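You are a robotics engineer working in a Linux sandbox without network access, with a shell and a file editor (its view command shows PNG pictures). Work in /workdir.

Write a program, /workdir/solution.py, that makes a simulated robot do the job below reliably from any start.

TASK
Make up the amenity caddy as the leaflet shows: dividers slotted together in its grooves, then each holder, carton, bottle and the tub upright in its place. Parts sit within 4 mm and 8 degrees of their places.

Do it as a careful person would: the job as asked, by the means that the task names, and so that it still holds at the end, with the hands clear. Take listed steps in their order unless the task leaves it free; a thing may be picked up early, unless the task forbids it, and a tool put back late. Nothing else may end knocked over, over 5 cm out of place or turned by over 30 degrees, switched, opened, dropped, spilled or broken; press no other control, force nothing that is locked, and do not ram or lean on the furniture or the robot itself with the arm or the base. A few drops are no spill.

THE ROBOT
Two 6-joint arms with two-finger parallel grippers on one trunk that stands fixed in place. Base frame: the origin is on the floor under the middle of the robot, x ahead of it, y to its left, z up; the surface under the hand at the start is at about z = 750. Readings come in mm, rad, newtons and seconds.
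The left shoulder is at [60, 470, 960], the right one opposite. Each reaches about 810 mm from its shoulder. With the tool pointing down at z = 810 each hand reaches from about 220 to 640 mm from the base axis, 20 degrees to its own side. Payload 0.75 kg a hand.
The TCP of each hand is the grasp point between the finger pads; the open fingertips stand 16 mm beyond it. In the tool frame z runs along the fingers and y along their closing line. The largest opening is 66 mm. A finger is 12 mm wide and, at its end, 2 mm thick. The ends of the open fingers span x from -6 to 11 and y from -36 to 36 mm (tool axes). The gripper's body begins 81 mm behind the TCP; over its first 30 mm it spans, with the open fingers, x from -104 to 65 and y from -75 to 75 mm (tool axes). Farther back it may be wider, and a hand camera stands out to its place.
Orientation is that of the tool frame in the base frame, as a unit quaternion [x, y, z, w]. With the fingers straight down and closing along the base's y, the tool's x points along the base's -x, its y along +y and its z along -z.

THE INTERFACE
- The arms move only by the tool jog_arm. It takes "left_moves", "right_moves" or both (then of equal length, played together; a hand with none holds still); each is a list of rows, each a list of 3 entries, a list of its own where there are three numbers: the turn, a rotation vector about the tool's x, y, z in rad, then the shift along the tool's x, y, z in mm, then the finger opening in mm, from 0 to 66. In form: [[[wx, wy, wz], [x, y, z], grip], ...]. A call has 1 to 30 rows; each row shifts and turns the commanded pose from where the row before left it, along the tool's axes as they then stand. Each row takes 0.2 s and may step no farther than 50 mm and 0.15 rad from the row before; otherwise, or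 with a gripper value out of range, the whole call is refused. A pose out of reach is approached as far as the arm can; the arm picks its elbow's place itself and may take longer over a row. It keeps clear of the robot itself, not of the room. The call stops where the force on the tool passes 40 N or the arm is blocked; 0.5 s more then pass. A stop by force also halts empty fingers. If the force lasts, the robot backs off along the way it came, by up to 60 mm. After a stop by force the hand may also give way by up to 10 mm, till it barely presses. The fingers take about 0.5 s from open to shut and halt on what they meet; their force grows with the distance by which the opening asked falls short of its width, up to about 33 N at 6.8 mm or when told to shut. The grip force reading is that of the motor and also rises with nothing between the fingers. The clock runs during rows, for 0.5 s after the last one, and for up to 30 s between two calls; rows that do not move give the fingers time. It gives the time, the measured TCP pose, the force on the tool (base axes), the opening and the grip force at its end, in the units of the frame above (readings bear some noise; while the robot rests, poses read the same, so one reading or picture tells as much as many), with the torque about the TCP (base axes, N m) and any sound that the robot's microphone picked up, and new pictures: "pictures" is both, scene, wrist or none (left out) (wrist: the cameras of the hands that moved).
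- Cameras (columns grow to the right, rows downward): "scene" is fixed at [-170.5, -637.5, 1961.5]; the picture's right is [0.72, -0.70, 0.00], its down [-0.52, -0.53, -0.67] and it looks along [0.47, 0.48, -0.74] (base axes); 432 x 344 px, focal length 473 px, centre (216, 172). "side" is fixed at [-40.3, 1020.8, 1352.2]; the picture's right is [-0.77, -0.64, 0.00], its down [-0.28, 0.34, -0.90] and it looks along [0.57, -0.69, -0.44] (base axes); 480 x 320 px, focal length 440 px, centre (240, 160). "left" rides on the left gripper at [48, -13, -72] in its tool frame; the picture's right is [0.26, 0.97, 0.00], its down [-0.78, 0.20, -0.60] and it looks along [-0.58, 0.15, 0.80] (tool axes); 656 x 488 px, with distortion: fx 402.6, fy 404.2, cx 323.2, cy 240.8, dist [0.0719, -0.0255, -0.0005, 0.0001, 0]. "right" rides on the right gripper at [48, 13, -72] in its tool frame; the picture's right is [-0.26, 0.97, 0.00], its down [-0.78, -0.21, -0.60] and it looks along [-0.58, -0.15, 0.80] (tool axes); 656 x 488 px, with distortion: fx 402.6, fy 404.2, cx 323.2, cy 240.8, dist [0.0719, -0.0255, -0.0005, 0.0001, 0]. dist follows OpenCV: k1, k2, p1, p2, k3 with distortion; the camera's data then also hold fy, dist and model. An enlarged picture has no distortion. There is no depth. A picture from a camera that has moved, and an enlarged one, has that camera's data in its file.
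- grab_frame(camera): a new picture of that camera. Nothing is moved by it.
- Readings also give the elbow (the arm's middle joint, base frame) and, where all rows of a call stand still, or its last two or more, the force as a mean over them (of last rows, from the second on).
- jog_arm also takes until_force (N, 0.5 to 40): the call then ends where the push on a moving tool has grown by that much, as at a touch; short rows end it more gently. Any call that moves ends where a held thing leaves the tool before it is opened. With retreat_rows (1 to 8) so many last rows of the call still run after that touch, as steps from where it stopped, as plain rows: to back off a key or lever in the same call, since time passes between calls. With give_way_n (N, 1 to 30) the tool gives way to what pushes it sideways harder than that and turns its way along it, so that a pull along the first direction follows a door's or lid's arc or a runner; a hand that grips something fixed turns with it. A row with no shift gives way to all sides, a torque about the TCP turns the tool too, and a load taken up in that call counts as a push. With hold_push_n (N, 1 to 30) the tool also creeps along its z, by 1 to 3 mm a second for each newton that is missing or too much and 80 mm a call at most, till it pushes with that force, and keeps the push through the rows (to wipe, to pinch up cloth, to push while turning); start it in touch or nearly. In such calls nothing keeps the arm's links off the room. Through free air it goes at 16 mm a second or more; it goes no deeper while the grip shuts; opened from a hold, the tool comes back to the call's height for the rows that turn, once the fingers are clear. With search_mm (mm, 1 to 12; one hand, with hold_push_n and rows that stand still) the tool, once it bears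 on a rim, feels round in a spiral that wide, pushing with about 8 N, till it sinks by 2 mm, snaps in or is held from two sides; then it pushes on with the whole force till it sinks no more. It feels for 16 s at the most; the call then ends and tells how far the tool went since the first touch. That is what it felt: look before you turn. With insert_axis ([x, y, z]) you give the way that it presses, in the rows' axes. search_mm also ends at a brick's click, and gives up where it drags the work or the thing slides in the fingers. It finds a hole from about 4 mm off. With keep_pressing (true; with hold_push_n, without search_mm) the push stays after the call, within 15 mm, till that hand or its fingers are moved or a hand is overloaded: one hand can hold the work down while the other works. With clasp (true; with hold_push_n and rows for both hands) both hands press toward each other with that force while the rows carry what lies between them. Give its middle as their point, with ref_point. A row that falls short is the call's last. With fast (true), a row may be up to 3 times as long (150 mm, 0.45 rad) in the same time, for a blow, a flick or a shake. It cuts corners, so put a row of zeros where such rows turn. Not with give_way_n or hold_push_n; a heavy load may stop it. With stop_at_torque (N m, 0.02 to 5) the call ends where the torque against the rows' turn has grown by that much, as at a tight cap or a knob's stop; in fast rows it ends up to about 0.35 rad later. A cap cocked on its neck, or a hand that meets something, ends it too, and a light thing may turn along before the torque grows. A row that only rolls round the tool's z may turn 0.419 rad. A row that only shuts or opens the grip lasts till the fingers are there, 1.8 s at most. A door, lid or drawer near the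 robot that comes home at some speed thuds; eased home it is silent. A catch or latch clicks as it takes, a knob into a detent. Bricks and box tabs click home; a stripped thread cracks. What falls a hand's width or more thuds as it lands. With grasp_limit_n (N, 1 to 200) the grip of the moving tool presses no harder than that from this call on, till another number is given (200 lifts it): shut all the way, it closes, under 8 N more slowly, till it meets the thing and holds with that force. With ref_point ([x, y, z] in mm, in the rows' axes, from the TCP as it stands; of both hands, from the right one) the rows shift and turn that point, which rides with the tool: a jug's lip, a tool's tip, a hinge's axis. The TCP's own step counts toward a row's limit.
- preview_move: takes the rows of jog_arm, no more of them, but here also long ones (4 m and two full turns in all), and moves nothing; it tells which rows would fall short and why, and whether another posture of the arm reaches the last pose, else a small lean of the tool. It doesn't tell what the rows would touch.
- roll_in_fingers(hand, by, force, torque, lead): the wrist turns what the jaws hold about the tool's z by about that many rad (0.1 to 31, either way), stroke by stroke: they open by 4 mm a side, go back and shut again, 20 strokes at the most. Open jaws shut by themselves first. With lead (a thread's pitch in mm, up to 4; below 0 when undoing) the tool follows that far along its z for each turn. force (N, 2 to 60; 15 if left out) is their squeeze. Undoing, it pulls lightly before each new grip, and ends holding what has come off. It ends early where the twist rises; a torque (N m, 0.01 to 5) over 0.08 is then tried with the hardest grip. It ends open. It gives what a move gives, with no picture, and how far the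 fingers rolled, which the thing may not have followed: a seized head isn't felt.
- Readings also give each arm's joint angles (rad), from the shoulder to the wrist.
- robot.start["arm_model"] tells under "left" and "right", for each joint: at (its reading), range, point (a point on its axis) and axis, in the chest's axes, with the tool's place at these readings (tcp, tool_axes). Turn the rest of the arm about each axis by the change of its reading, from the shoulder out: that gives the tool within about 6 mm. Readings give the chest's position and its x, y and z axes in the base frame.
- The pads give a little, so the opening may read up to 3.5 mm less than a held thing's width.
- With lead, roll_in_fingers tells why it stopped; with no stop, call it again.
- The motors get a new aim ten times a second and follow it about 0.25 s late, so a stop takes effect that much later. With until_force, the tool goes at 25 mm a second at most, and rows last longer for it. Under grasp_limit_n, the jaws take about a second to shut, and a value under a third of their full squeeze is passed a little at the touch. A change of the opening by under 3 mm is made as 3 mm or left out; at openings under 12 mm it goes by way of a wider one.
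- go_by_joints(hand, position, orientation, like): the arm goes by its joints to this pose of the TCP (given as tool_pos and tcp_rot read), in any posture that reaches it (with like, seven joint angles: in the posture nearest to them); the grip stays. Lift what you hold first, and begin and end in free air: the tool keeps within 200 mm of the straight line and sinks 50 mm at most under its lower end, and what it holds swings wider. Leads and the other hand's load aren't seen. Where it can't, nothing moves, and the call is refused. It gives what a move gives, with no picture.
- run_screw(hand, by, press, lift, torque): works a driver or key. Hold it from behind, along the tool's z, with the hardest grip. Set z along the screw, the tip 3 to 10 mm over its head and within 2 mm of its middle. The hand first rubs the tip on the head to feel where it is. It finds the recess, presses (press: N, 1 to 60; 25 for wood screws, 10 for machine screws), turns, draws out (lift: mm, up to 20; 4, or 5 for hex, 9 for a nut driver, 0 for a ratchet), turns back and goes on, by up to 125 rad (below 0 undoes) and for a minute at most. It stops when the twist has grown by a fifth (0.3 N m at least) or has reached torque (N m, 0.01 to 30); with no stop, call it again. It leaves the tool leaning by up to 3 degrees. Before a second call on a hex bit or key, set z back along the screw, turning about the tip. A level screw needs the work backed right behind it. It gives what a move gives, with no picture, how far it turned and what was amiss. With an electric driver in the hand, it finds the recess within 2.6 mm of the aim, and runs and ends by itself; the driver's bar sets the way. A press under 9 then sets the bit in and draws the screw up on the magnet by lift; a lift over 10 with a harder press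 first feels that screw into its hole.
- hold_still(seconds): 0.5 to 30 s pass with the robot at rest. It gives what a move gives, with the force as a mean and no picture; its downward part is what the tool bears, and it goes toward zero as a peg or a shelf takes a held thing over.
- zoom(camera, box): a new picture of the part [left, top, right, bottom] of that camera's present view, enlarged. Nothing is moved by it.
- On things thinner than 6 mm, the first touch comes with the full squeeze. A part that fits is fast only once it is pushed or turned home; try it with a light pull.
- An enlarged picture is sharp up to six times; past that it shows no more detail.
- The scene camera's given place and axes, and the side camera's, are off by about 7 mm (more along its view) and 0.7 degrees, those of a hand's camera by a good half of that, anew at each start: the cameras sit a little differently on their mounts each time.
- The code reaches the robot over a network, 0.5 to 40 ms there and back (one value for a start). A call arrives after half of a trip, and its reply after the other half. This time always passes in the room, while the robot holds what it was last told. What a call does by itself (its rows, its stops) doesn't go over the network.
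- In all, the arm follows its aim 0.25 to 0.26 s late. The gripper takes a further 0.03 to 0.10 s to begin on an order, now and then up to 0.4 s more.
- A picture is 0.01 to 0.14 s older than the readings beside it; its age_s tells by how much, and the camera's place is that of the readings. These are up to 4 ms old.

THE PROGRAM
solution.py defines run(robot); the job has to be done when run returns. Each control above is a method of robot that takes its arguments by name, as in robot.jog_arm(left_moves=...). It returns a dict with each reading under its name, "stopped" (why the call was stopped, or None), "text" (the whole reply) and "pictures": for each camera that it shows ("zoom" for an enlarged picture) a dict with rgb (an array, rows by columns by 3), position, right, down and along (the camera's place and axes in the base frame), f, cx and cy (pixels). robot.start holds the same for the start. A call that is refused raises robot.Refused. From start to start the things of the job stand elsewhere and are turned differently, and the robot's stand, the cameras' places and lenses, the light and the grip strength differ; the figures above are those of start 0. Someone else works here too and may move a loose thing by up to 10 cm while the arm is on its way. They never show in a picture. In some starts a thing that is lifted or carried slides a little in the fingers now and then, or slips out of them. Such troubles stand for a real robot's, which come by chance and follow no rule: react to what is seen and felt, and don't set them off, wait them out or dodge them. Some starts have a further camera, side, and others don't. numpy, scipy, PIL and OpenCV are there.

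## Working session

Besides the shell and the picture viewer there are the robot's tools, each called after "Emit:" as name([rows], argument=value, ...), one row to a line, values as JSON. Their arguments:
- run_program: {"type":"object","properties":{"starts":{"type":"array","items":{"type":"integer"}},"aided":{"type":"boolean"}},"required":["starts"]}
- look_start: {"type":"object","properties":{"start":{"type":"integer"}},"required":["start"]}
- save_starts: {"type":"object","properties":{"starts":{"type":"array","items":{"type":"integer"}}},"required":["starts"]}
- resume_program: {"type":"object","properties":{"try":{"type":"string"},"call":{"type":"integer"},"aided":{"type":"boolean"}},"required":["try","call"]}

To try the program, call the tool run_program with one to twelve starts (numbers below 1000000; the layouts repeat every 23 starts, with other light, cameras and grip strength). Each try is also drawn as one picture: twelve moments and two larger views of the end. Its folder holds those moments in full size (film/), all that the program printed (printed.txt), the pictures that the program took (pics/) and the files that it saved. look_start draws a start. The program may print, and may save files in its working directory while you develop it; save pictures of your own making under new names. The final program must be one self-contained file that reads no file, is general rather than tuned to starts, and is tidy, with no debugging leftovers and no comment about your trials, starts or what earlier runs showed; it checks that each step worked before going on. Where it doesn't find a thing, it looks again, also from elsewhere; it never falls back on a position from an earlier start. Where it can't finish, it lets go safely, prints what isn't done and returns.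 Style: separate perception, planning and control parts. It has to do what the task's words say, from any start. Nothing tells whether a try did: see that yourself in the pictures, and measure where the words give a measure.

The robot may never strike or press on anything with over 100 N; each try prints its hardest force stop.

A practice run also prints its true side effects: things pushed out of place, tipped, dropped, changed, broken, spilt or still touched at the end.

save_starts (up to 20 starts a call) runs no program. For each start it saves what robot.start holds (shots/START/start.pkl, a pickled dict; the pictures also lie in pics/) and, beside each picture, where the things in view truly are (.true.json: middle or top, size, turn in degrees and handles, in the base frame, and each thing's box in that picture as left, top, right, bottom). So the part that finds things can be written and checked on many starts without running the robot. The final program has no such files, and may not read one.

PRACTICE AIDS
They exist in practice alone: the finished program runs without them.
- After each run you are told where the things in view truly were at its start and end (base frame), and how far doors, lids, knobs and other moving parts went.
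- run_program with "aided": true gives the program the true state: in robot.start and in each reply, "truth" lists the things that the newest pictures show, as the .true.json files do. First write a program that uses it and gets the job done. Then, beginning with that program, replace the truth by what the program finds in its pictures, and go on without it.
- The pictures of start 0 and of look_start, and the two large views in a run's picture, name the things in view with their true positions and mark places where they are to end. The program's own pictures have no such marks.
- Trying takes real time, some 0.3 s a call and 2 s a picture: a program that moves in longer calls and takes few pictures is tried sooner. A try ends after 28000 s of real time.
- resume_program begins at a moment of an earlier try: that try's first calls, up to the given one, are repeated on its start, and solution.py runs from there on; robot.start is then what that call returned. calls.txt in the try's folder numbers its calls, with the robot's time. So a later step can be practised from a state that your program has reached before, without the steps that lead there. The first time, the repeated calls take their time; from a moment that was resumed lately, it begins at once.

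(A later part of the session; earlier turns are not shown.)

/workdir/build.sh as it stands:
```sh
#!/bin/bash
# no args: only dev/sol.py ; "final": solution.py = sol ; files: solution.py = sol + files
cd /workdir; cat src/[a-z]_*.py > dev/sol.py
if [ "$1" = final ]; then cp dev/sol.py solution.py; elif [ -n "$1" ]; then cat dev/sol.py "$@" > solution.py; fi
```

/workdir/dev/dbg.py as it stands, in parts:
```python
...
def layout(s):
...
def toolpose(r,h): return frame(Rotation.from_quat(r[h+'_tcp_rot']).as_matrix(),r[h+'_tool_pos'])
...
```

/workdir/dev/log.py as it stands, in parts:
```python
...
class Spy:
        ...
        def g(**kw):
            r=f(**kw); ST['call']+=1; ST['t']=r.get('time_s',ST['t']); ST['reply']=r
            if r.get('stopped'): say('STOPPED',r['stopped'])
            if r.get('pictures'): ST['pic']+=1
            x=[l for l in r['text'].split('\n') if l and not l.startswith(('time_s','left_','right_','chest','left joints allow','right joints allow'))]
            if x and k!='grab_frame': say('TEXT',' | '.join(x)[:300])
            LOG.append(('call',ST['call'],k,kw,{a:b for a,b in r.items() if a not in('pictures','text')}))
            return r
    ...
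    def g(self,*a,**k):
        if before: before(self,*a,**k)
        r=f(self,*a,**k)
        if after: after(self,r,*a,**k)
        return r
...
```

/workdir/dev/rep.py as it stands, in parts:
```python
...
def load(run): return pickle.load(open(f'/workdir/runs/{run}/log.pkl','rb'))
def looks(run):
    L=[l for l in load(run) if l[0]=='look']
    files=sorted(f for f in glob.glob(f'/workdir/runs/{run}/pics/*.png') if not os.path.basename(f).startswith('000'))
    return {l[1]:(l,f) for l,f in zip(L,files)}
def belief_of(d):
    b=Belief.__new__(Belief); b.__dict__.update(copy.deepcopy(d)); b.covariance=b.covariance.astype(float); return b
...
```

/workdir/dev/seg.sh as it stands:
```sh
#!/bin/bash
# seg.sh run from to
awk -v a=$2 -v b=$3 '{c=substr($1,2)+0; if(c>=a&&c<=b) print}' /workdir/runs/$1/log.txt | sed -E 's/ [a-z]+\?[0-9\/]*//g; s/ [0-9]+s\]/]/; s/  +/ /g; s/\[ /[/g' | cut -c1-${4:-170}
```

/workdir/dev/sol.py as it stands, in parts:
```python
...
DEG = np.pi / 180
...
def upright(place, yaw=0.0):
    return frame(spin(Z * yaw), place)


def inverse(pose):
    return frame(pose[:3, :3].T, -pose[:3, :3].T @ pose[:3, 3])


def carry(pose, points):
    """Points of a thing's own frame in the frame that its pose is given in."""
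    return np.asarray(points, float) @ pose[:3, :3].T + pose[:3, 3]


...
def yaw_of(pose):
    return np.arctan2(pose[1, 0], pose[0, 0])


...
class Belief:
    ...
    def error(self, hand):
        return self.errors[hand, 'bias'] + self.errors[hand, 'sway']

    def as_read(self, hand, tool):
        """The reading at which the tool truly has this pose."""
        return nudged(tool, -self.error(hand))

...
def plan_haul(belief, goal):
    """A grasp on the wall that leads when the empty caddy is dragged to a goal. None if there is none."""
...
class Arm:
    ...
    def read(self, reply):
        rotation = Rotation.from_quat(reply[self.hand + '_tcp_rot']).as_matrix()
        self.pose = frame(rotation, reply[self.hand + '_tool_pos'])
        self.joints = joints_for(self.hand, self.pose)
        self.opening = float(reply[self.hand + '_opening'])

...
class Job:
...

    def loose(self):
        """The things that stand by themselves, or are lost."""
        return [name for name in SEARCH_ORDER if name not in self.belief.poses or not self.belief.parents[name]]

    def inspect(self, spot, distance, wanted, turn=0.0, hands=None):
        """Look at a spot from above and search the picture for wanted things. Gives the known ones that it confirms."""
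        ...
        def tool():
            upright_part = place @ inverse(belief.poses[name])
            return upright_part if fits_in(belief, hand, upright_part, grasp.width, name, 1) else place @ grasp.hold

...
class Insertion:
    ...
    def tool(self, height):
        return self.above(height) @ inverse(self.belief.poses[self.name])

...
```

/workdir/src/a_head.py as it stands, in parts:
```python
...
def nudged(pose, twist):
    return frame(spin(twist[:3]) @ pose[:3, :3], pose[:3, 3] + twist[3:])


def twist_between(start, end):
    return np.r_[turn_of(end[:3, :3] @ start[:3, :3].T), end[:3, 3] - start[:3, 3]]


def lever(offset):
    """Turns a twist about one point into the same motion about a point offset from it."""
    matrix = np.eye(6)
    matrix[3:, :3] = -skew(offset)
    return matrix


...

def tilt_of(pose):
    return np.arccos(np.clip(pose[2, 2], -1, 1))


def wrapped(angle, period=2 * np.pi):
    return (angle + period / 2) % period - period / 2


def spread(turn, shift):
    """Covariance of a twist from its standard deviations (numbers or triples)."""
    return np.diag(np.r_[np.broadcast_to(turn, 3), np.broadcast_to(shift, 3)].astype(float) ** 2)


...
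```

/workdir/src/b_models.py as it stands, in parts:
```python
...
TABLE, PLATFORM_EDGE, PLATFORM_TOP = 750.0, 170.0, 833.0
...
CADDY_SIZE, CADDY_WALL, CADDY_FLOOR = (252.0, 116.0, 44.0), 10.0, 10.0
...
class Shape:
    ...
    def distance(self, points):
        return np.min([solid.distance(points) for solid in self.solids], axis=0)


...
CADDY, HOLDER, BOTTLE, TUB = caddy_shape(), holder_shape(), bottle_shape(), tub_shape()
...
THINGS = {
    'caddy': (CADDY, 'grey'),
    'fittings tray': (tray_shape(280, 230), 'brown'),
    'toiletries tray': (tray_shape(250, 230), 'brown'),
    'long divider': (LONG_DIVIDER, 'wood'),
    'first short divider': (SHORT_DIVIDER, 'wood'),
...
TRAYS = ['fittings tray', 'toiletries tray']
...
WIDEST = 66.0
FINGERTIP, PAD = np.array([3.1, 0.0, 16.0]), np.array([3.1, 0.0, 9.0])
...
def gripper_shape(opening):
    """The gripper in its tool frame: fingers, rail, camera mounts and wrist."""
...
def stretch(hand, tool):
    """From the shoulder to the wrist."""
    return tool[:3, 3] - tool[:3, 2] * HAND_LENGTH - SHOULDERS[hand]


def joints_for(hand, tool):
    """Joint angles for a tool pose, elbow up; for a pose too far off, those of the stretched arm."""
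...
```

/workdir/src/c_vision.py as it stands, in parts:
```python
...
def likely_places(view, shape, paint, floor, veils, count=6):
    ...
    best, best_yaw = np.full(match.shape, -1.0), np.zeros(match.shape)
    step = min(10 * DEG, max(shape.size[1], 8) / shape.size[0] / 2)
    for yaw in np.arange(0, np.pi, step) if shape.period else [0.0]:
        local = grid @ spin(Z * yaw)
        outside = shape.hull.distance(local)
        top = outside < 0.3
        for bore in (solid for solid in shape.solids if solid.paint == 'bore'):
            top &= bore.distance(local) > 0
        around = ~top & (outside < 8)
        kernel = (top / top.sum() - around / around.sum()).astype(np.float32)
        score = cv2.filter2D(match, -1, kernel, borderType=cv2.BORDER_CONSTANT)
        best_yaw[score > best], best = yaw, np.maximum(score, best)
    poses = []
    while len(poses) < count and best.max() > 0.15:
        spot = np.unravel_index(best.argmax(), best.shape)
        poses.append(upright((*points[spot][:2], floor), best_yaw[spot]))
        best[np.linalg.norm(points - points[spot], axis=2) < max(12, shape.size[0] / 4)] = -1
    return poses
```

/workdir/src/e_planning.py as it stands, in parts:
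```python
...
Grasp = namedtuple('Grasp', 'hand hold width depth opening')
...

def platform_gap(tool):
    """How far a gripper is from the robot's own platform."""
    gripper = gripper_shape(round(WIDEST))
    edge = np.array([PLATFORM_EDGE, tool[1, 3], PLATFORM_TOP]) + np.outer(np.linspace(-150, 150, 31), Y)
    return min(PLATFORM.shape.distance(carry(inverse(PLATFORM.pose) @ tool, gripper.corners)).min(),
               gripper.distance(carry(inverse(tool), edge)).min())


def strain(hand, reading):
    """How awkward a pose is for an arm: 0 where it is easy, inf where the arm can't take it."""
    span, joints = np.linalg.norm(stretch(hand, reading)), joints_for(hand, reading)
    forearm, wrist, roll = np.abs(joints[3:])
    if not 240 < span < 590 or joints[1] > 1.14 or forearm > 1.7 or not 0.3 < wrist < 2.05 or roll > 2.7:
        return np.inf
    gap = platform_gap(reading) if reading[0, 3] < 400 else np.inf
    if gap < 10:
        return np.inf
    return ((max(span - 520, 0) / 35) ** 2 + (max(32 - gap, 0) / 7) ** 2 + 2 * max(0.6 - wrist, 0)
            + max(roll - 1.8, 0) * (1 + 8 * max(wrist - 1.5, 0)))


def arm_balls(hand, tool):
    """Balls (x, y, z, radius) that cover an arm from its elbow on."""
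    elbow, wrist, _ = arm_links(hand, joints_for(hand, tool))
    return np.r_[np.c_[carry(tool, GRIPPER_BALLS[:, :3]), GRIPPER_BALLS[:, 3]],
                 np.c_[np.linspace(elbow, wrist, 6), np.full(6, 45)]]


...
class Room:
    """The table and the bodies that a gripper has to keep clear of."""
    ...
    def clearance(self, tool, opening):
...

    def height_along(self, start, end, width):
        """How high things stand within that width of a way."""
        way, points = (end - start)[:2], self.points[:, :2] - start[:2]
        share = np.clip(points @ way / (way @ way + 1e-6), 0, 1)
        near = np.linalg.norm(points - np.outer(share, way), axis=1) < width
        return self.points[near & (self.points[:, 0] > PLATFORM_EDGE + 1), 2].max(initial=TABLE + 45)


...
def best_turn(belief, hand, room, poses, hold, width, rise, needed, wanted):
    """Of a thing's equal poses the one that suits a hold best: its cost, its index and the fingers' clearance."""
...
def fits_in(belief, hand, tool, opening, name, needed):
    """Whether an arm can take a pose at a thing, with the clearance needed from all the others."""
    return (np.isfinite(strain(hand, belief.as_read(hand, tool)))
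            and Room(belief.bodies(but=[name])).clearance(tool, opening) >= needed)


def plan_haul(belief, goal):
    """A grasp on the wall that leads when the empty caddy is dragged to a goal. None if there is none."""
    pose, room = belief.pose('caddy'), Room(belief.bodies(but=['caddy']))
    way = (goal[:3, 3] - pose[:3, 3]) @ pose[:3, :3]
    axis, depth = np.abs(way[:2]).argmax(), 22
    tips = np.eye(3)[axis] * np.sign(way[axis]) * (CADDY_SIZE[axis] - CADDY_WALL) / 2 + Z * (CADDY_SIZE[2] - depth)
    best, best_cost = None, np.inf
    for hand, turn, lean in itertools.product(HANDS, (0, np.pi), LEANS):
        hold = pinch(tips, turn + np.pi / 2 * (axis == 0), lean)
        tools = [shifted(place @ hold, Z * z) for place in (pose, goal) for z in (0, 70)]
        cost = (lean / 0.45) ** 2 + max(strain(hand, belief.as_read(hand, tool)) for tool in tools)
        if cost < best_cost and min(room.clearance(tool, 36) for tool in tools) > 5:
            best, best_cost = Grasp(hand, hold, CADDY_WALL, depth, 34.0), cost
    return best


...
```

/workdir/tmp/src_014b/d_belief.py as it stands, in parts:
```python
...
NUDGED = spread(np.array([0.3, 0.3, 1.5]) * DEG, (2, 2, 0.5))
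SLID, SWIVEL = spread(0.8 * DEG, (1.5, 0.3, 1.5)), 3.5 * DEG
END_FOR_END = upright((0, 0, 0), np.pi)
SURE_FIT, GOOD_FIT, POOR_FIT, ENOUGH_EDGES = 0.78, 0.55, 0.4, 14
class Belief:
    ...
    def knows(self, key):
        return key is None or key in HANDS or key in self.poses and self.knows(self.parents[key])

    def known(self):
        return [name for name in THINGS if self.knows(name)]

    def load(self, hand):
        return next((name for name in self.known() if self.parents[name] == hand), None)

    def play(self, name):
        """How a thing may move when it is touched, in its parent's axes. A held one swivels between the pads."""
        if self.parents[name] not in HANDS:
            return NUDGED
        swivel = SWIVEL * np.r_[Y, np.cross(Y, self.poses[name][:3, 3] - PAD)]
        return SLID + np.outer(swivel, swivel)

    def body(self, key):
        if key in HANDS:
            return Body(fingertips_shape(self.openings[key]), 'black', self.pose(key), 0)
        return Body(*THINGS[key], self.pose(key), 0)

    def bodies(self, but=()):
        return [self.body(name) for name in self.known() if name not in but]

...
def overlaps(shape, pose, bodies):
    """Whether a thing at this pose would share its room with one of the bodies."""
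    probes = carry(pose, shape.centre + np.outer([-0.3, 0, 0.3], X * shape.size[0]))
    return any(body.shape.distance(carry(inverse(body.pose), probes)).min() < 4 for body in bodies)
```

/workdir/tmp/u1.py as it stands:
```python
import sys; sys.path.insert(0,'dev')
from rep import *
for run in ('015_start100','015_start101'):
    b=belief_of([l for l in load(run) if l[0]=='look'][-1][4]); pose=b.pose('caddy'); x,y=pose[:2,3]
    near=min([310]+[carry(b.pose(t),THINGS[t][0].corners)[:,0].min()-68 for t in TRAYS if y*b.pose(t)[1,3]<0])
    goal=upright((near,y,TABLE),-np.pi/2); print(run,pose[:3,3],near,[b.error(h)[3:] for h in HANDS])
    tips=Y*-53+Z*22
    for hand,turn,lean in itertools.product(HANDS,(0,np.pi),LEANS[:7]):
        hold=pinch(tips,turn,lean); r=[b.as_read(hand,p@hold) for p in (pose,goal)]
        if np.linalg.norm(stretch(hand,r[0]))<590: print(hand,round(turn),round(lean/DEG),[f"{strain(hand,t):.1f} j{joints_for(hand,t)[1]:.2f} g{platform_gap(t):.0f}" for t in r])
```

```bash
cd /workdir && python3 - <<'E'
import re
p='src/e_planning.py'; s=open(p).read()
old=s[s.index("    gripper = gripper_shape(round(WIDEST))\n    edge"):s.index("def strain")]
new='''    gripper = gripper_shape(round(WIDEST))
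    beyond = np.maximum(carry(tool, gripper.corners)[:, ::2] - (PLATFORM_EDGE, PLATFORM_TOP), 0)
    edge = np.array([PLATFORM_EDGE, tool[1, 3], PLATFORM_TOP]) + np.outer(np.linspace(-150, 150, 31), Y)
    return min(np.linalg.norm(beyond, axis=1).min(), gripper.distance(carry(inverse(tool), edge)).min())


'''
s=s.replace(old,new); open(p,'w').write(s)
E
./build.sh; OMP_NUM_THREADS=1 python3 tmp/u1.py; cat tmp/p1.py; cat dev/dbg.py | head -60
```

```text
015_start100 [521.23  80.09 750.12] 293.44236352260236 [array([ 1.34,  2.26, -0.67]), array([ 0.41, -4.78, -1.27])]
left 0 0 ['1.9 j0.97 g209', '9.8 j0.54 g10']
left 0 10 ['0.3 j0.86 g208', '9.9 j0.47 g10']
left 0 20 ['0.0 j0.79 g208', 'inf j0.42 g10']
left 0 30 ['0.0 j0.76 g208', 'inf j0.41 g5']
left 3 0 ['2.2 j0.95 g208', '10.7 j0.52 g10']
left 3 -10 ['0.7 j0.85 g208', 'inf j0.46 g10']
left 3 -20 ['0.3 j0.79 g208', 'inf j0.42 g9']
left 3 -30 ['0.0 j0.76 g207', 'inf j0.41 g2']
015_start101 [499.87 -57.46 750.18] 288.61036523897144 [array([-3.4 , -8.1 ,  0.91]), array([2.35, 6.6 , 0.43])]
left 0 30 ['2.6 j1.06 g198', 'inf j0.66 g8']
left 3 -30 ['2.5 j1.05 g198', 'inf j0.65 g5']
right 0 0 ['2.5 j0.97 g184', 'inf j0.58 g5']
right 0 -10 ['0.8 j0.85 g184', 'inf j0.50 g5']
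right 0 -20 ['0.4 j0.78 g184', 'inf j0.45 g4']
right 0 -30 ['0.1 j0.74 g184', 'inf j0.43 g3']
right 3 0 ['2.2 j0.99 g185', 'inf j0.59 g5']
right 3 10 ['0.4 j0.87 g184', 'inf j0.51 g5']
right 3 20 ['0.0 j0.79 g184', 'inf j0.45 g4']
right 3 30 ['0.0 j0.74 g184', 'inf j0.43 g3']
import sys; sys.path.insert(0,'dev')
from dbg import *
def descr(hand,tool):
    z=tool[:3,2]; h=-tool[:3,0]
    head=np.arctan2(-tool[0,1],tool[1,1]); lean=np.arcsin(z[:2]@[np.cos(head),np.sin(head)])
    return f"h{head/DEG:.0f} l{lean/DEG:.0f} s{np.linalg.norm(stretch(hand,tool)):.0f}"
def belief_for(s):
    r=pickle.load(open(f'shots/{s}/start.pkl','rb')); P=layout(s)
    V={h:View(r['pictures'][h],np.ones(3,np.float32)) for h in HANDS}
    B=Belief({h:toolpose(r,h) for h in HANDS},{h:V[h].pose for h in HANDS})
    for n,p in P.items(): B.put(n,p,STANDING)
    return B,V,P
if __name__=='__main__':
  for s in map(int,sys.argv[1:]):
    B,V,P=belief_for(s)
    c=P['caddy'].copy(); c[0,3]=min(320,P['fittings tray'][0,3]-115-70); c[1,3]*=abs(c[1,3])<30; B.poses['caddy']=c
    print('==',s)
    for step in LEAFLET:
        for n in step:
            t=time.time(); g=plan_grasp(B,n,4.5); t1=time.time()-t
            if g is None: print(n,'NONE'); B.put(n,PLACES[n][1],STANDING,PLACES[n][0]); continue
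            room=Room(B.bodies(but=[n])); cost,st=plan_setting(B,g.hand,n,g.hold,g.width,room,1)
            pick=B.pose(n)@g.hold; goal=B.pose(PLACES[n][0])@st.seat; place=goal@g.hold
            B.readings[g.hand]=shifted(pick,Z*100); B.put(n,inverse(g.hold),STANDING,g.hand); B.openings[g.hand]=g.width
            t=time.time(); w=plan_watch(B,V,g.hand,n,shifted(goal,Z*(40 if PLACES[n][0]=='caddy' else 48))); t2=time.time()-t
            o=other_hand(g.hand)
            if w is not None: B.readings[o]=w
            print(f"{n[:12]:12} {g.hand[0]} w{g.width:.0f} d{g.depth} o{g.opening:.0f} pick {descr(g.hand,pick)} c{room.clearance(pick,g.width):.0f} | set {descr(g.hand,place)} c{room.clearance(shifted(place,Z*st.short),g.width):.0f} sh{st.short} k{cost:.0f} | watch",w is not None and descr(o,w)+f" d{np.linalg.norm((w@B.poses[o,'camera'])[:3,3]-goal[:3,3]-Z*40):.0f}",f"{t1:.1f}s {t2:.1f}s")
            B.readings[g.hand]=frame(tool_rotation(0),(350,300*(1 if g.hand=='left' else -1),950)); B.openings[g.hand]=66
            B.put(n,PLACES[n][1],STANDING,PLACES[n][0])
import sys,glob,pickle,time,json
sys.path.insert(0,'/workdir/dev'); sys.path.insert(0,'/workdir/tmp')
from sol import *
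from mont import mont
np.set_printoptions(precision=2, suppress=True, linewidth=170)
NAMES={'amenity caddy':['caddy'],'long divider':['long divider'],'short divider':['first short divider','second short divider'],'bottle holder':['first holder','second holder'],'orange shampoo bottle':['shampoo'],'white conditioner bottle':['conditioner'],'green shower gel bottle':['shower gel'],'pink lotion bottle':['lotion'],'blue dental kit carton':['dental kit'],'yellow shower cap carton':['shower cap'],'purple soap carton':['soap'],'teal cotton pad tub':['tub'],'toiletries tray':['toiletries tray'],'fittings tray':['fittings tray']}
def true_poses(things):
    P={}
    for t in things:
        for n in NAMES.get(t['name'],[]):
            if n not in P:
                P[n]=upright([*t['centre'][:2],t['foot_top_z'][0]],t['yaw']*DEG); break
    return P
def layout(s):
    from ov import truth
    T={}
    for k in (s%23,s%23+23):
        if k<40:
            for t in truth(k): T[(t['name'],tuple(t['centre']))]=t
    P=true_poses(T.values())
    if 'fittings tray' not in P: P['fittings tray']=P['long divider']@frame(place=(0,18,-5))
    return P
def toolpose(r,h): return frame(Rotation.from_quat(r[h+'_tcp_rot']).as_matrix(),r[h+'_tool_pos'])
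def overlay(view,bodies,which=None,im=None,scale=1):
    im=np.clip(view.rgb,0,255).astype('u1')[...,::-1].copy() if im is None else im
    if scale!=1: im=cv2.resize(im,None,fx=scale,fy=scale,interpolation=cv2.INTER_CUBIC)
    for i,b in enumerate(bodies):
        if b.grown>0 or (which is not None and i not in which): continue
        e=trace(view,b,bodies[:i]+bodies[i+1:],np.zeros(3))
        for p,k in zip(e.pixels,np.digitize(-e.weights,[-.9,-.3])): cv2.circle(im,tuple(np.rint(((p+.5)*scale-.5)*16).astype(int)),14,[(0,0,255),(0,255,0),(255,128,0)][k],-1,cv2.LINE_AA,4)
    return im
```

```bash
cd /workdir && python3 - <<'E'
p='src/e_planning.py'; s=open(p).read()
s=s.replace('''def platform_gap(tool):
    """How far a gripper is from the robot's own platform."""
    gripper = gripper_shape(round(WIDEST))''','''def platform_gap(tool, opening):
    """How far a gripper is from the robot's own platform."""
    gripper = gripper_shape(round(opening))''')
s=s.replace('def strain(hand, reading):','def strain(hand, reading, opening=WIDEST):')
s=s.replace('gap = platform_gap(reading) if','gap = platform_gap(reading, opening) if')
s=s.replace('max(strain(hand, belief.as_read(hand, tool)) for tool in tools)\n        if cost < best_cost and min(room.clearance(tool, 36)','max(strain(hand, belief.as_read(hand, tool), opening) for tool in tools)\n        if cost < best_cost and min(room.clearance(tool, opening)')
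s=s.replace("axis, depth = np.abs(way[:2]).argmax(), 22\n","axis, depth, opening = np.abs(way[:2]).argmax(), 22, 32\n").replace("Grasp(hand, hold, CADDY_WALL, depth, 34.0)","Grasp(hand, hold, CADDY_WALL, depth, opening)")
open(p,'w').write(s)
E
sed -i 's/strain(hand,t):.1f/strain(hand,t,32):.1f/; s/platform_gap(t)/platform_gap(t,32)/' tmp/u1.py; ./build.sh; OMP_NUM_THREADS=1 python3 tmp/u1.py
python3 - <<'E'
import sys; sys.path.insert(0,'/workdir/dev')
from dbg import *
for s in range(23):
    P=layout(s); c=P['caddy']; f=P['fittings tray']; t=P['toiletries tray']
    print(s,'caddy',c[:2,3].round(),round(yaw_of(c)/DEG),'fit',f[:2,3].round(),round(yaw_of(f)/DEG),'xmin',carry(f,THINGS['fittings tray'][0].corners)[:,0].min().round(),'toi',t[:2,3].round(),round(yaw_of(t)/DEG),carry(t,THINGS['toiletries tray'][0].corners)[:,0].min().round())
E
```

```text
015_start100 [521.23  80.09 750.12] 293.44236352260236 [array([ 1.34,  2.26, -0.67]), array([ 0.41, -4.78, -1.27])]
left 0 0 ['1.9 j0.97 g209', '0.5 j0.54 g27']
left 0 10 ['0.3 j0.86 g208', '2.2 j0.47 g22']
left 0 20 ['0.0 j0.79 g208', '7.8 j0.42 g13']
left 0 30 ['0.0 j0.76 g208', 'inf j0.41 g5']
left 3 0 ['2.2 j0.95 g208', '1.4 j0.52 g27']
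left 3 -10 ['0.7 j0.85 g208', '3.1 j0.46 g21']
left 3 -20 ['0.3 j0.79 g208', '9.8 j0.42 g11']
left 3 -30 ['0.0 j0.76 g207', 'inf j0.41 g2']
015_start101 [499.87 -57.46 750.18] 288.61036523897144 [array([-3.4 , -8.1 ,  0.91]), array([2.35, 6.6 , 0.43])]
left 0 30 ['2.6 j1.06 g198', 'inf j0.66 g8']
left 3 -30 ['2.5 j1.05 g198', 'inf j0.65 g5']
right 0 0 ['2.5 j0.97 g184', 'inf j0.58 g22']
right 0 -10 ['0.8 j0.85 g184', '3.4 j0.50 g21']
right 0 -20 ['0.4 j0.78 g184', '6.2 j0.45 g16']
right 0 -30 ['0.1 j0.74 g184', 'inf j0.43 g5']
right 3 0 ['2.2 j0.99 g185', '2.1 j0.59 g22']
right 3 10 ['0.4 j0.87 g184', '2.6 j0.51 g21']
right 3 20 ['0.0 j0.79 g184', '5.2 j0.45 g16']
right 3 30 ['0.0 j0.74 g184', 'inf j0.43 g7']
0 caddy [527. -12.] -96 fit [480. 290.] -90 xmin 365.0 toi [ 487. -296.] -89 370.0
1 caddy [524.  47.] -98 fit [480. 340.] -90 xmin 365.0 toi [ 480. -245.] -90 365.0
2 caddy [522.  30.] -87 fit [485. 343.] -92 xmin 365.0 toi [ 486. -263.] -91 369.0
3 caddy [526. -13.] 90 fit [484. 291.] -89 xmin 367.0 toi [ 480. -295.] -90 365.0
4 caddy [533. 143.] -93 fit [481. 435.] -90 xmin 366.0 toi [ 480. -145.] -90 365.0
5 caddy [514. -58.] -89 fit [484. 239.] -90 xmin 369.0 toi [ 481. -347.] -90 366.0
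6 caddy [530.  28.] -84 fit [480. 340.] -90 xmin 365.0 toi [ 485. -254.] -89 368.0
7 caddy [511.  54.] -86 fit [480. 340.] -90 xmin 365.0 toi [ 480. -245.] -90 365.0
8 caddy [523.  83.] -85 fit [480. 386.] -90 xmin 365.0 toi [ 480. -195.] -90 365.0
9 caddy [496. -64.] -96 fit [481. 239.] -91 xmin 364.0 toi [ 484. -340.] -89 367.0
10 caddy [566.  43.] -99 fit [530. 340.] -90 xmin 415.0 toi [ 530. -245.] -90 415.0
11 caddy [562.  58.] -90 fit [530. 340.] -90 xmin 415.0 toi [ 536. -246.] -92 417.0
12 caddy [577.  83.] -97 fit [535. 390.] -92 xmin 415.0 toi [ 533. -202.] -91 416.0
13 caddy [526. -58.] -94 fit [490. 240.] -90 xmin 375.0 toi [ 480. -345.] -90 365.0
14 caddy [554.  84.] -93 fit [530. 390.] -90 xmin 415.0 toi [ 530. -195.] -90 415.0
15 caddy [569.  98.] -99 fit [530. 390.] -90 xmin 415.0 toi [ 530. -195.] -90 415.0
16 caddy [558. -14.] -95 fit [531. 281.] -89 xmin 414.0 toi [ 535. -311.] -92 416.0
17 caddy [573.  98.] -97 fit [530. 390.] -90 xmin 415.0 toi [ 537. -191.] -90 422.0
18 caddy [531. -69.] -85 fit [480. 240.] -90 xmin 365.0 toi [ 480. -345.] -90 365.0
19 caddy [558. 147.] -97 fit [530. 440.] -90 xmin 415.0 toi [ 530. -145.] -90 415.0
20 caddy [493.  91.] -94 fit [486. 397.] -91 xmin 369.0 toi [ 480. -195.] -90 365.0Traceback (most recent call last):
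  File "<stdin>", line 4, in <module>
KeyError: 'toiletries tray'
```

```bash
cd /workdir && dev/seg.sh 015_start103 283 296 150; echo; dev/seg.sh 015_start108 14 75 130 | grep -v " mv "; ls runs/015_start108
```

```text
[283] look r caddy+100/35 soap+100/54 totr+77/89 seshdi+70/14 seho+90/61 tub+68/86 shca+92/57 shamp+86/17 condi+82/61~2 lotio+88/40
[283] rel soap caddy+soap [-0.4 1.6 -0.5] tilt [-0.2 -0.5] yaw -0.05 sd [0.38, 0.26, 0.16] h -0.8..-0.3
[283] ## install shower cap
[283] ## fetch shower cap
[283] ## take_hold shower cap
[284] mv r [471.2 -188.6 889. ] miss [-0.6 2.7 1.4] [0.5 0. 0. ] F [-5.4 -3.3 -1.7] 
[285] look r shca+100/53~6 condi!34/24
[285] #FAILED take_hold
[286] mv r [473.6 -191.8 940.6] miss [-0.3 2.6 0.2] [0. 0.1 0.1] F [-0.6 -0.2 -5. ] 
[286] ## inspect [471.5 -192.1] 410 []
[287] mv l [330. 330. 980.] miss [-0.4 -0.7 4.5] [-1.1 -0.9 -0.1] F [-0.9 -0.7 -0.7] 
[288] mv r [301.4 -150.5 1052.5] miss [-2.2 1.4 2.8] [0.7 -0.1 0.1] F [0.5 2.5 0.3] 
[289] look r totr+97/173 deki+94/54 shca+100/105 shamp+96/66 condi+81/66 shge+91/42 lotio+92/66
[289] ## take_hold shower cap
[290] mv r [470.9 -188.5 889. ] miss [-1.6 2.4 3.7] [0.5 -0.2 0.1] F [-1.2 -0.3 -0.6] 
[291] look r shca+99/51~6 condi!40/24
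[292] mv r [470.8 -188.4 847. ] miss [1.1 2. 3.2] [0.9 -0.3 -0.1] F [1.2 1.2 3.5] 
[293] look r shca+100/70
[294] mv r [470.8 -188.4 845. ] miss [-0.3 0.3 0.3] [0.1 0.1 -0.1] F [-7.4 -5.8 1.4] 
[295] mv r [470.8 -188.4 824. ] miss [0.5 0.5 0.4] [0.2 -0.2 -0.1] F [1.4 2.1 3.3] C
[296] grip r 0 -> 30.7 11.4

[14] look r right+79/54 caddy+94/399~12 fitr+86/103~3 seshdi+75/24 fiho+85/22 condi+93/56
[14] ## draw_caddy_near
[14] ## haul
[14] ## take_hold caddy
[16] look l caddy+91/337~13 totr+91/104 tub+66/53 shca+88/77 soap+96/77 shamp+68/34 condi+96/44 shge+61/36 lotio+65/31
[16] #FAILED take_hold
[17] ## inspect [561.3 -7.6] 330 ['caddy'] ['left']
[20] look l left+90/66 caddy+90/437~2 totr+63/50 soap+100/29 shamp+90/46 condi+98/65 shge+77/34 lotio+93/41
[20] ## haul
[20] ## take_hold caddy
[22] look l caddy+88/188~12
[22] #FAILED take_hold
[23] ## inspect [560.7 -8.3] 330 ['caddy'] ['left']
[25] look l caddy+87/441~3 totr+72/55 soap+99/34 shamp+88/47 condi+98/65 shge+77/34 lotio+96/40
[25] ## haul
[25] ## take_hold caddy
[27] look l caddy+87/148~10
[29] look l caddy+99/100~3
[34] grip l 0 -> 10.0 33.1
[38] grip l 34.0 -> 33.8 0.1
[39] ## inspect [318.5 -3.3] 330 ['caddy'] ['left']
[41] look l caddy+92/423~5 totr+97/206~6 tub+65/42 deki+76/79 shca+96/95~2 soap+91/53 condi+95/65 lotio+92/53
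[41] ## haul
[41] ## take_hold caddy
[43] look l caddy+91/334~2
[45] look l caddy+77/331
[49] grip l 0 -> 9.8 32.8
[53] grip l 34.0 -> 33.8 0.0
[54] ## inspect [315.2 -5.3] 330 ['caddy'] ['left']
[56] look l caddy+94/424~5 deki+76/79 shca+95/77~4 soap+90/53 condi+95/65~2 lotio+91/54
[56] ## fill
[56] ## install long divider
[56] ## fetch long divider
[56] ## take_hold long divider
[58] look l lodi!5/173 fitr!0/67 totr+95/163~10 seshdi!5/89 fiho!2/94
[58] #FAILED take_hold
[59] ## inspect [506.6 286.3] 410 []
[61] look l fitr!7/179 lodi!10/164 fishdi!22/86 seshdi!17/82 fiho!15/123 seho!11/108
[61] search fiho True [495.1 190.9 755. ] 75 f0
[61] search seho True [534.9 321.5 755. ] 169 f0
[61] search fitr True [448.9 264.1 750. ] -105 f0
[61] search lodi True [429.4 270.4 755. ] -105 f112
[61] search fishdi True [388.6 350.1 755. ] -105 f1
[61] search seshdi False
[61] ## find ['second short divider'] [449.9 215.1]
[61] ## inspect [449.9 215.1] 500 ['second short divider']
[63] look l fitr+91/242~3 lodi+71/153 fishdi+70/77 fiho+89/137 seho+97/135
[63] search seshdi True [352.3 220.3 755. ] -105 f11
[63] ## inspect [352.3 220.3] 450 ['second short divider']
[65] look l caddy+95/166~9 fitr+98/188~3 lodi+81/131 fishdi+74/70 seshdi+78/82 fiho+99/123 seho+93/78
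[65] ## take_hold long divider
[67] look l lodi+96/176~6 caddy+81/380~3 fitr+98/67~6 seshdi+82/60~3 fiho+93/99~4
[69] look l lodi+81/231~2 caddy+75/136~2 fitr+90/22
[74] grip l 0 -> 2.8 33.1
[75] ## approach
[75] ## plan
calls.txt
film
film.png
log.pkl
log.txt
pics
printed.txt
solution.py
```

```bash
cd /workdir && dev/seg.sh 015_start102 478 560 200 | cut -c1-210; grep -h look runs/015_start10[3-7]/log.txt | grep -E "lotio\+.*|caddy" | awk 'NR%97==0' | cut -c1-230 | tail -5
```

```text
[479] look l caddy+74/95 seho+67/30 lotio+82/16 totr+100/88 shca+92/53 shamp+74/55 condi+86/43 shge+86/48
[480] look r lotio+72/55 fitr+96/95 shge+69/16
[480] rel lotio caddy+lotio+seho [-0.4 -0.3 -0.3] tilt [-0.2 -0.5] yaw 0.00 sd [0.56, 0.58, 0.3] h -0.4..-0.1
[480] ## release
[481] grip r 41.53044526178572 -> 41.7 0.1
[482] mv r [329.4 -2.9 904.4] miss [-0.1 0.2 2.4] [0.2 -0.1 0. ] F [0.6 0. -5.6] 
[483] look l caddy+72/95 seho+81/31 lotio+94/35 totr+98/166 tub+87/31 shca+97/53 shamp+74/55 condi+88/43 shge+84/48
[484] look r caddy+94/30 seho+69/36 lotio+76/60 fitr+99/153 fiho!39/24 deki+88/34 shge+73/35
[484] rel lotio caddy+lotio+seho [-0. -1. -0.2] tilt [-0.1 -0.4] yaw 0.00 sd [0.37, 0.42, 0.17] h -0.3..-0.0
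[484] ## return_caddy [568. 33.8]
[484] ## shove
[485] mv l [330. 330. 980.] miss [-3.1 0.4 -2.6] [-0.7 0.1 0.2] F [-0.1 -0.3 -3.4] 
[486] mv r [238.9 34.3 846.9] miss [-1.4 0.4 -0.8] [0.1 -0.2 0.1] F [0.3 1.4 3.5] 
[487] look r caddy+74/223 totr+94/51~4 fishdi+72/44 fiho+76/24 tub+85/26 deki+78/29~7 shca+96/77~2 condi+69/27~2 shge+76/57 lotio+93/54
[488] mv r [238.9 34.4 821.7] miss [0.4 0.6 -0.4] [-0. 0.1 0. ] F [-0.2 2.6 3.7] 
[489] mv r [238.9 34.4 796.7] miss [0.9 0.7 0.3] [-0.1 -0.1 0. ] F [1.5 2.3 3.7] 
[490] mv r [375.8 33.3 796.4] miss [-23. 9.5 -1.3] [0.2 1.3 1.3] F [-19.8 -15.1 4.3] C
[491] mv r [389.6 27.6 796.4] miss [-22.6 11.7 -1.3] [0.2 1.4 2.5] F [-21.8 -17.2 5.7] C
[493] mv r [358.6 39.6 796.2] miss [0.6 -0.7 -3.4] [-0.1 0.2 -0.2] F [8.2 17. -4.2] 
[494] look r caddy+63/164 fishdi+83/32~5 fiho+81/20 deki+79/38~4 shca+81/91
[494] ## shove
[495] mv r [330. -330. 980.] miss [-0.7 1.2 8. ] [1.3 -1.3 -0.1] F [0.6 0.3 0.1] 
[496] mv l [357.6 36.6 845.5] miss [3.2 1.9 1.4] [-0. -0.5 -0.2] F [0.2 -1.1 3.9] 
[497] look l caddy+58/214 fiho+74/14 deki+84/37~5 shca+98/73 shamp+81/16~2 condi+72/48 lotio+84/42
[498] mv l [358.3 36.9 820.5] miss [0.5 2.8 -2.5] [0.2 0.3 0.4] F [-3.4 8.2 2.2] 
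[499] mv l [358.3 36.9 820.5] miss [2.5 0.6 1.4] [0.2 -0.4 -0.3] F [0.7 -1.1 -4.3] 
[500] mv l [358.3 36.9 820.5] miss [-0.3 0.1 -2.4] [-0.1 0.2 0.3] F [-1.6 5.1 2. ] 
[501] mv l [358.3 36.9 795.5] miss [0.9 -0.7 1.8] [0.2 -0.1 -0.2] F [-0.2 -1.2 2.9] 
[502] mv l [489.7 33.8 795.4] miss [-18.2 -11.8 -7.8] [-0.2 1.6 -0.6] F [-19.2 10.6 2.2] C
[503] mv l [502.3 42. 795.4] miss [-14.4 -10.9 -4.4] [-0.3 1.4 -0.5] F [-14.2 4.1 0.6] C
[505] mv l [479.3 29.9 795.4] miss [0.6 0.3 -2.1] [-0. 0.3 -0.1] F [9. -11.6 -3.5] 
[506] look l caddy+87/165~6 shca+92/96~15 shge!5/14
[507] mv l [330. 330. 980.] miss [-1.8 -2.7 4. ] [-0.9 -0.9 0.1] F [3.1 -1.4 1.3] 
[462 639s] look r lotio+91/80
[283 398s] look r caddy+93/91 soap+81/132 lodi? seshdi+65/22 seho?59/14 tub+79/52
[16 40s] look l left+91/54 caddy+84/311~3 totr+85/74 tub+62/25 deki+77/61 shca+94/95 soap+97/74 shamp?100/11 condi+92/53 lotio+93/22
[327 470s] look l caddy+85/138 tub+76/36 totr+86/166 lodi+84/42 seshdi+89/26~2 seho+96/86 deki? shca+94/31 soap+97/56 shamp? shge? lotio?100/13
[632 900s] look l caddy?52/158 lodi? fishdi? seshdi? fiho? seho? tub? deki+80/24~5 shca+87/89 shamp? condi? shge?71/11 lotio?62/12
```

```bash
cd /workdir && python3 - <<'E'
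import sys; sys.path.insert(0,'/workdir/dev')
from rep import *
r=pickle.load(open('shots/0/start.pkl','rb'))
m=r['arm_model']['left']; print([ (j['range']) for j in (m['joints'] if 'joints' in m else m)] if isinstance(m,dict) and 'joints' in m else m)
print(r['left_joint angles'], joints_for('left',toolpose(r,'left')))
LL=looks('015_start108')
for c in (16,22,27):
    pre=belief_of(LL[c][0][3]); b=belief_of(LL[c][0][4])
    pose=pre.pose('caddy'); g=plan_haul(pre,upright((310,pose[1,3],TABLE),-np.pi/2))
    for x in (pre,b):
        t=x.as_read(g.hand,x.pose('caddy')@g.hold); print(c,g.hand,np.linalg.norm(stretch(g.hand,t)),joints_for(g.hand,t),strain(g.hand,t),x.error('left')[3:],x.error('left')[:3]/DEG)
E
```

```text
{'at': [0.92764, 0.40439, 0.0, 1.12225, 0.00227, 1.62804, 0.92625], 'range': [[-3.05433, 3.05433], [-1.81514, 1.22173], [0.0, 0.0], [0.03491, 3.10669], [-3.05433, 3.05433], [-1.8326, 2.19911], [-3.05433, 3.05433]], 'point': [[60.0, 470.0, -48.0], [60.0, 470.0, 0.0], [60.0, 470.0, 0.0], [163.6, 331.7, 252.4], [283.4, 171.8, 261.2], [343.3, 91.9, 265.6], [342.3, 92.8, 160.8]], 'axis': [[0.0, 0.0, -1.0], [0.8003, 0.5997, 0.0], [0.0, 0.0, 0.0], [0.8003, 0.5997, 0.0], [-0.5991, 0.7995, -0.0441], [0.8003, 0.5996, -0.0023], [0.0098, -0.0092, 0.9999]], 'slides': [False, False, False, False, False, False, False], 'tcp': [341.5, 93.7, 65.9], 'tool_axes': [[-1.0, 0.0008, 0.009], [0.0009, 1.0, 0.0092], [-0.009, 0.0092, -0.9999]]}
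[0.929, 0.405, 0.0, 1.122, 0.002, 1.628, 0.927] [-0.93  0.4   1.13 -0.    1.63 -0.93]
16 left 585.0560070684646 [-0.67  1.12  0.72 -0.51  1.03  1.15] 3.4549257597486687 [-1.99 -1.17  0.47] [ 0.82 -0.81 -0.33]
16 left 590.0440390502112 [-0.69  1.15  0.66 -0.49  1.07  1.09] inf [1.66 5.48 0.53] [-0.11 -1.57 -0.36]
22 left 585.3880476114288 [-0.68  1.12  0.72 -0.5   1.03 -2.01] 3.700916225111593 [-1.9   2.61  0.03] [ 0.41 -1.03 -0.66]
22 left 593.153138135007 [-0.67  1.18  0.61 -0.49  1.14 -2.06] inf [0.58 2.4  2.36] [-0.91 -3.98 -0.44]
27 left 569.1399181150011 [-0.63  1.07  0.9  -0.77  0.9  -1.77] 1.9712094304889936 [-2.35  1.88  0.15] [ 0.25 -1.31 -0.62]
27 left 574.5202996705101 [-0.63  1.1   0.84 -0.74  0.96 -1.82] 2.443750169163226 [0.89 2.4  3.51] [-0.85 -3.67 -0.21]
```

```bash
cd /workdir && cp -r src tmp/src_015b && python3 - <<'E'
def sub(p,pairs):
    s=open(p).read()
    for a,b in pairs:
        if isinstance(a,tuple):
            i=s.index(a[0]); j=s.index(a[1],i); s=s[:i]+b+s[j:]
        else:
            assert s.count(a)==1,(p,a,s.count(a)); s=s.replace(a,b)
    open(p,'w').write(s)
open('dev/ed.py','w').write('''def sub(p,pairs):
    p='/workdir/src/'+p if '/' not in p else p
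    s=open(p).read()
    for a,b in pairs:
        if isinstance(a,tuple):
            i=s.index(a[0]); j=s.index(a[1],i) if a[1] else len(s); s=s[:i]+b+s[j:]
        else:
            assert s.count(a)==1,(p,a,s.count(a)); s=s.replace(a,b)
    open(p,'w').write(s)
''')
sub('src/d_belief.py',[
("SLID, SWIVEL = spread(0.8 * DEG, (1.5, 0.3, 1.5)), 3.5 * DEG\n","SWIVELLED, SLID = spread(np.array([0.7, 3.5, 0.7]) * DEG, (1.5, 0.3, 1.5)), spread(0, (2.5, 0.2, 2.5))\n"),
(("        swivel = SWIVEL * np.r_","    def body(self"),"""        to_foot = lever(self.poses[name][:3, 3] - PAD)
        return to_foot @ SWIVELLED @ to_foot.T

"""),
])
sub('src/c_vision.py',[
("        around = ~top & (outside < 8)\n","        around = ~top & (outside < 8)\n        if shape is CADDY:\n            top &= outside > -CADDY_WALL\n"),
])
sub('src/e_planning.py',[
(("def strain(","def arm_balls"),'''def strain(hand, reading, opening=WIDEST, spare=1):
    """How awkward a pose is for an arm: 0 where it is easy, inf where it hasn't that much to spare for corrections."""
    span, joints = np.linalg.norm(stretch(hand, reading)), joints_for(hand, reading)
    forearm, wrist, roll = np.abs(joints[3:])
    gap = platform_gap(reading, opening) if reading[0, 3] < 400 else np.inf
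    if spare > min((span - 220) / 20, (600 - span) / 10, (1.19 - joints[1]) / 0.05, (1.9 - forearm) / 0.2,
                   (wrist - 0.2) / 0.1, (2.13 - wrist) / 0.08, (2.9 - roll) / 0.2, (gap - 4) / 6):
        return np.inf
    return ((max(span - 520, 0) / 35) ** 2 + (max(32 - gap, 0) / 7) ** 2 + 2 * max(0.6 - wrist, 0)
            + max(roll - 1.8, 0) * (1 + 8 * max(wrist - 1.5, 0)))


'''),
("    return (np.isfinite(strain(hand, belief.as_read(hand, tool)))\n","    return (np.isfinite(strain(hand, belief.as_read(hand, tool), opening, spare=0))\n"),
("    def height_along(",'''    def gap_around(self, shape, pose):
        """How much room the foot of an upright thing has to its sides."""
        local = carry(inverse(pose), self.points[::3]) * (1, 1, 0) + shape.centre
        return shape.hull.distance(local).min()

    def height_along('''),
("def plan_haul(",'''def plan_parking(belief, hand, name, width):
    """A pose on the bare table in which a held part can be stood upright. None if there is none."""
    shape, room = THINGS[name][0], Room(belief.bodies(but=[name]))
    ground = [body for body in room.bodies if body.shape.size[1] > 100]
    poses = [upright((x, y, TABLE), yaw) for x in range(270, 520, 40) for y in range(-440, 441, 40)
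             for yaw in np.arange(4) * np.pi / 2]
    poses = [pose for pose in poses if not overlaps(shape, pose, ground) and room.gap_around(shape, pose) > 25]
    cost, index, _ = best_turn(belief, hand, room, poses, inverse(belief.poses[name]), width, 80, 5, 20)
    return poses[index] if np.isfinite(cost) else None


def next_stop(belief, places):
    """The caddy's pose, squared up, toward the first of these places that it can slide nearer to. None if to none.

    A place is x, y and how near is near enough.
    """
    start, room = belief.pose('caddy'), Room([belief.body(name) for name in belief.loose() if name != 'caddy'])
    least = min(room.gap_around(CADDY, start) - 1, 3)
    for x, y, tolerance in places:
        way = twist_between(start, squared(upright((x, y, TABLE), yaw_of(start))))
        stops = [nudged(start, way * share) for share in np.linspace(0, 1, 40)]
        stop = list(itertools.takewhile(lambda pose: room.gap_around(CADDY, pose) > least, stops))[-1]
        if np.linalg.norm((stop - start)[:2, 3]) > tolerance:
            return squared(stop)
    return None


def plan_drawing_near(belief):
    """The caddy's next stop on its way out in front of the trays, and then in between the arms."""
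    x, y = belief.pose('caddy')[:2, 3]
    beside = [tray for tray in TRAYS if belief.knows(tray) and abs(y) > 35 and y * belief.pose(tray)[1, 3] < 0]
    fronts = [carry(belief.pose(tray), THINGS[tray][0].corners)[:, 0].min() for tray in beside]
    near = min(x, np.clip(min(fronts, default=np.inf) - CADDY_SIZE[1] / 2 - 10, 285, 310))
    return next_stop(belief, [(near, y, 8), (near, 0, 35)])


def plan_pushing_back(belief, home):
    """The caddy's next stop on its way sideways into its lane between the trays, and then home."""
    x, y = belief.pose('caddy')[:2, 3]
    return next_stop(belief, [(x, home[1], 20)] * int(x < 340) + [(home[0] - 8, home[1], 22)])


def plan_haul('''),
])
sub('src/a_head.py',[
("def spread(",'''def squared(pose):
    """An upright pose turned to lie along the base's axes."""
    return upright(pose[:3, 3], yaw_of(pose) - wrapped(yaw_of(pose), np.pi / 2))


def spread('''),
(("def tilt_of","def wrapped"),""),
])
sub('src/d_belief.py',[
("    def load(self, hand):",'''    def loose(self):
        """The known things that stand by themselves."""
        return [name for name in self.known() if self.parents[name] is None]

    def load(self, hand):'''),
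])
E
grep -n tilt_of src/* dev/log.py dev/rep.py dev/dbg.py
```

```text
(no output)
```

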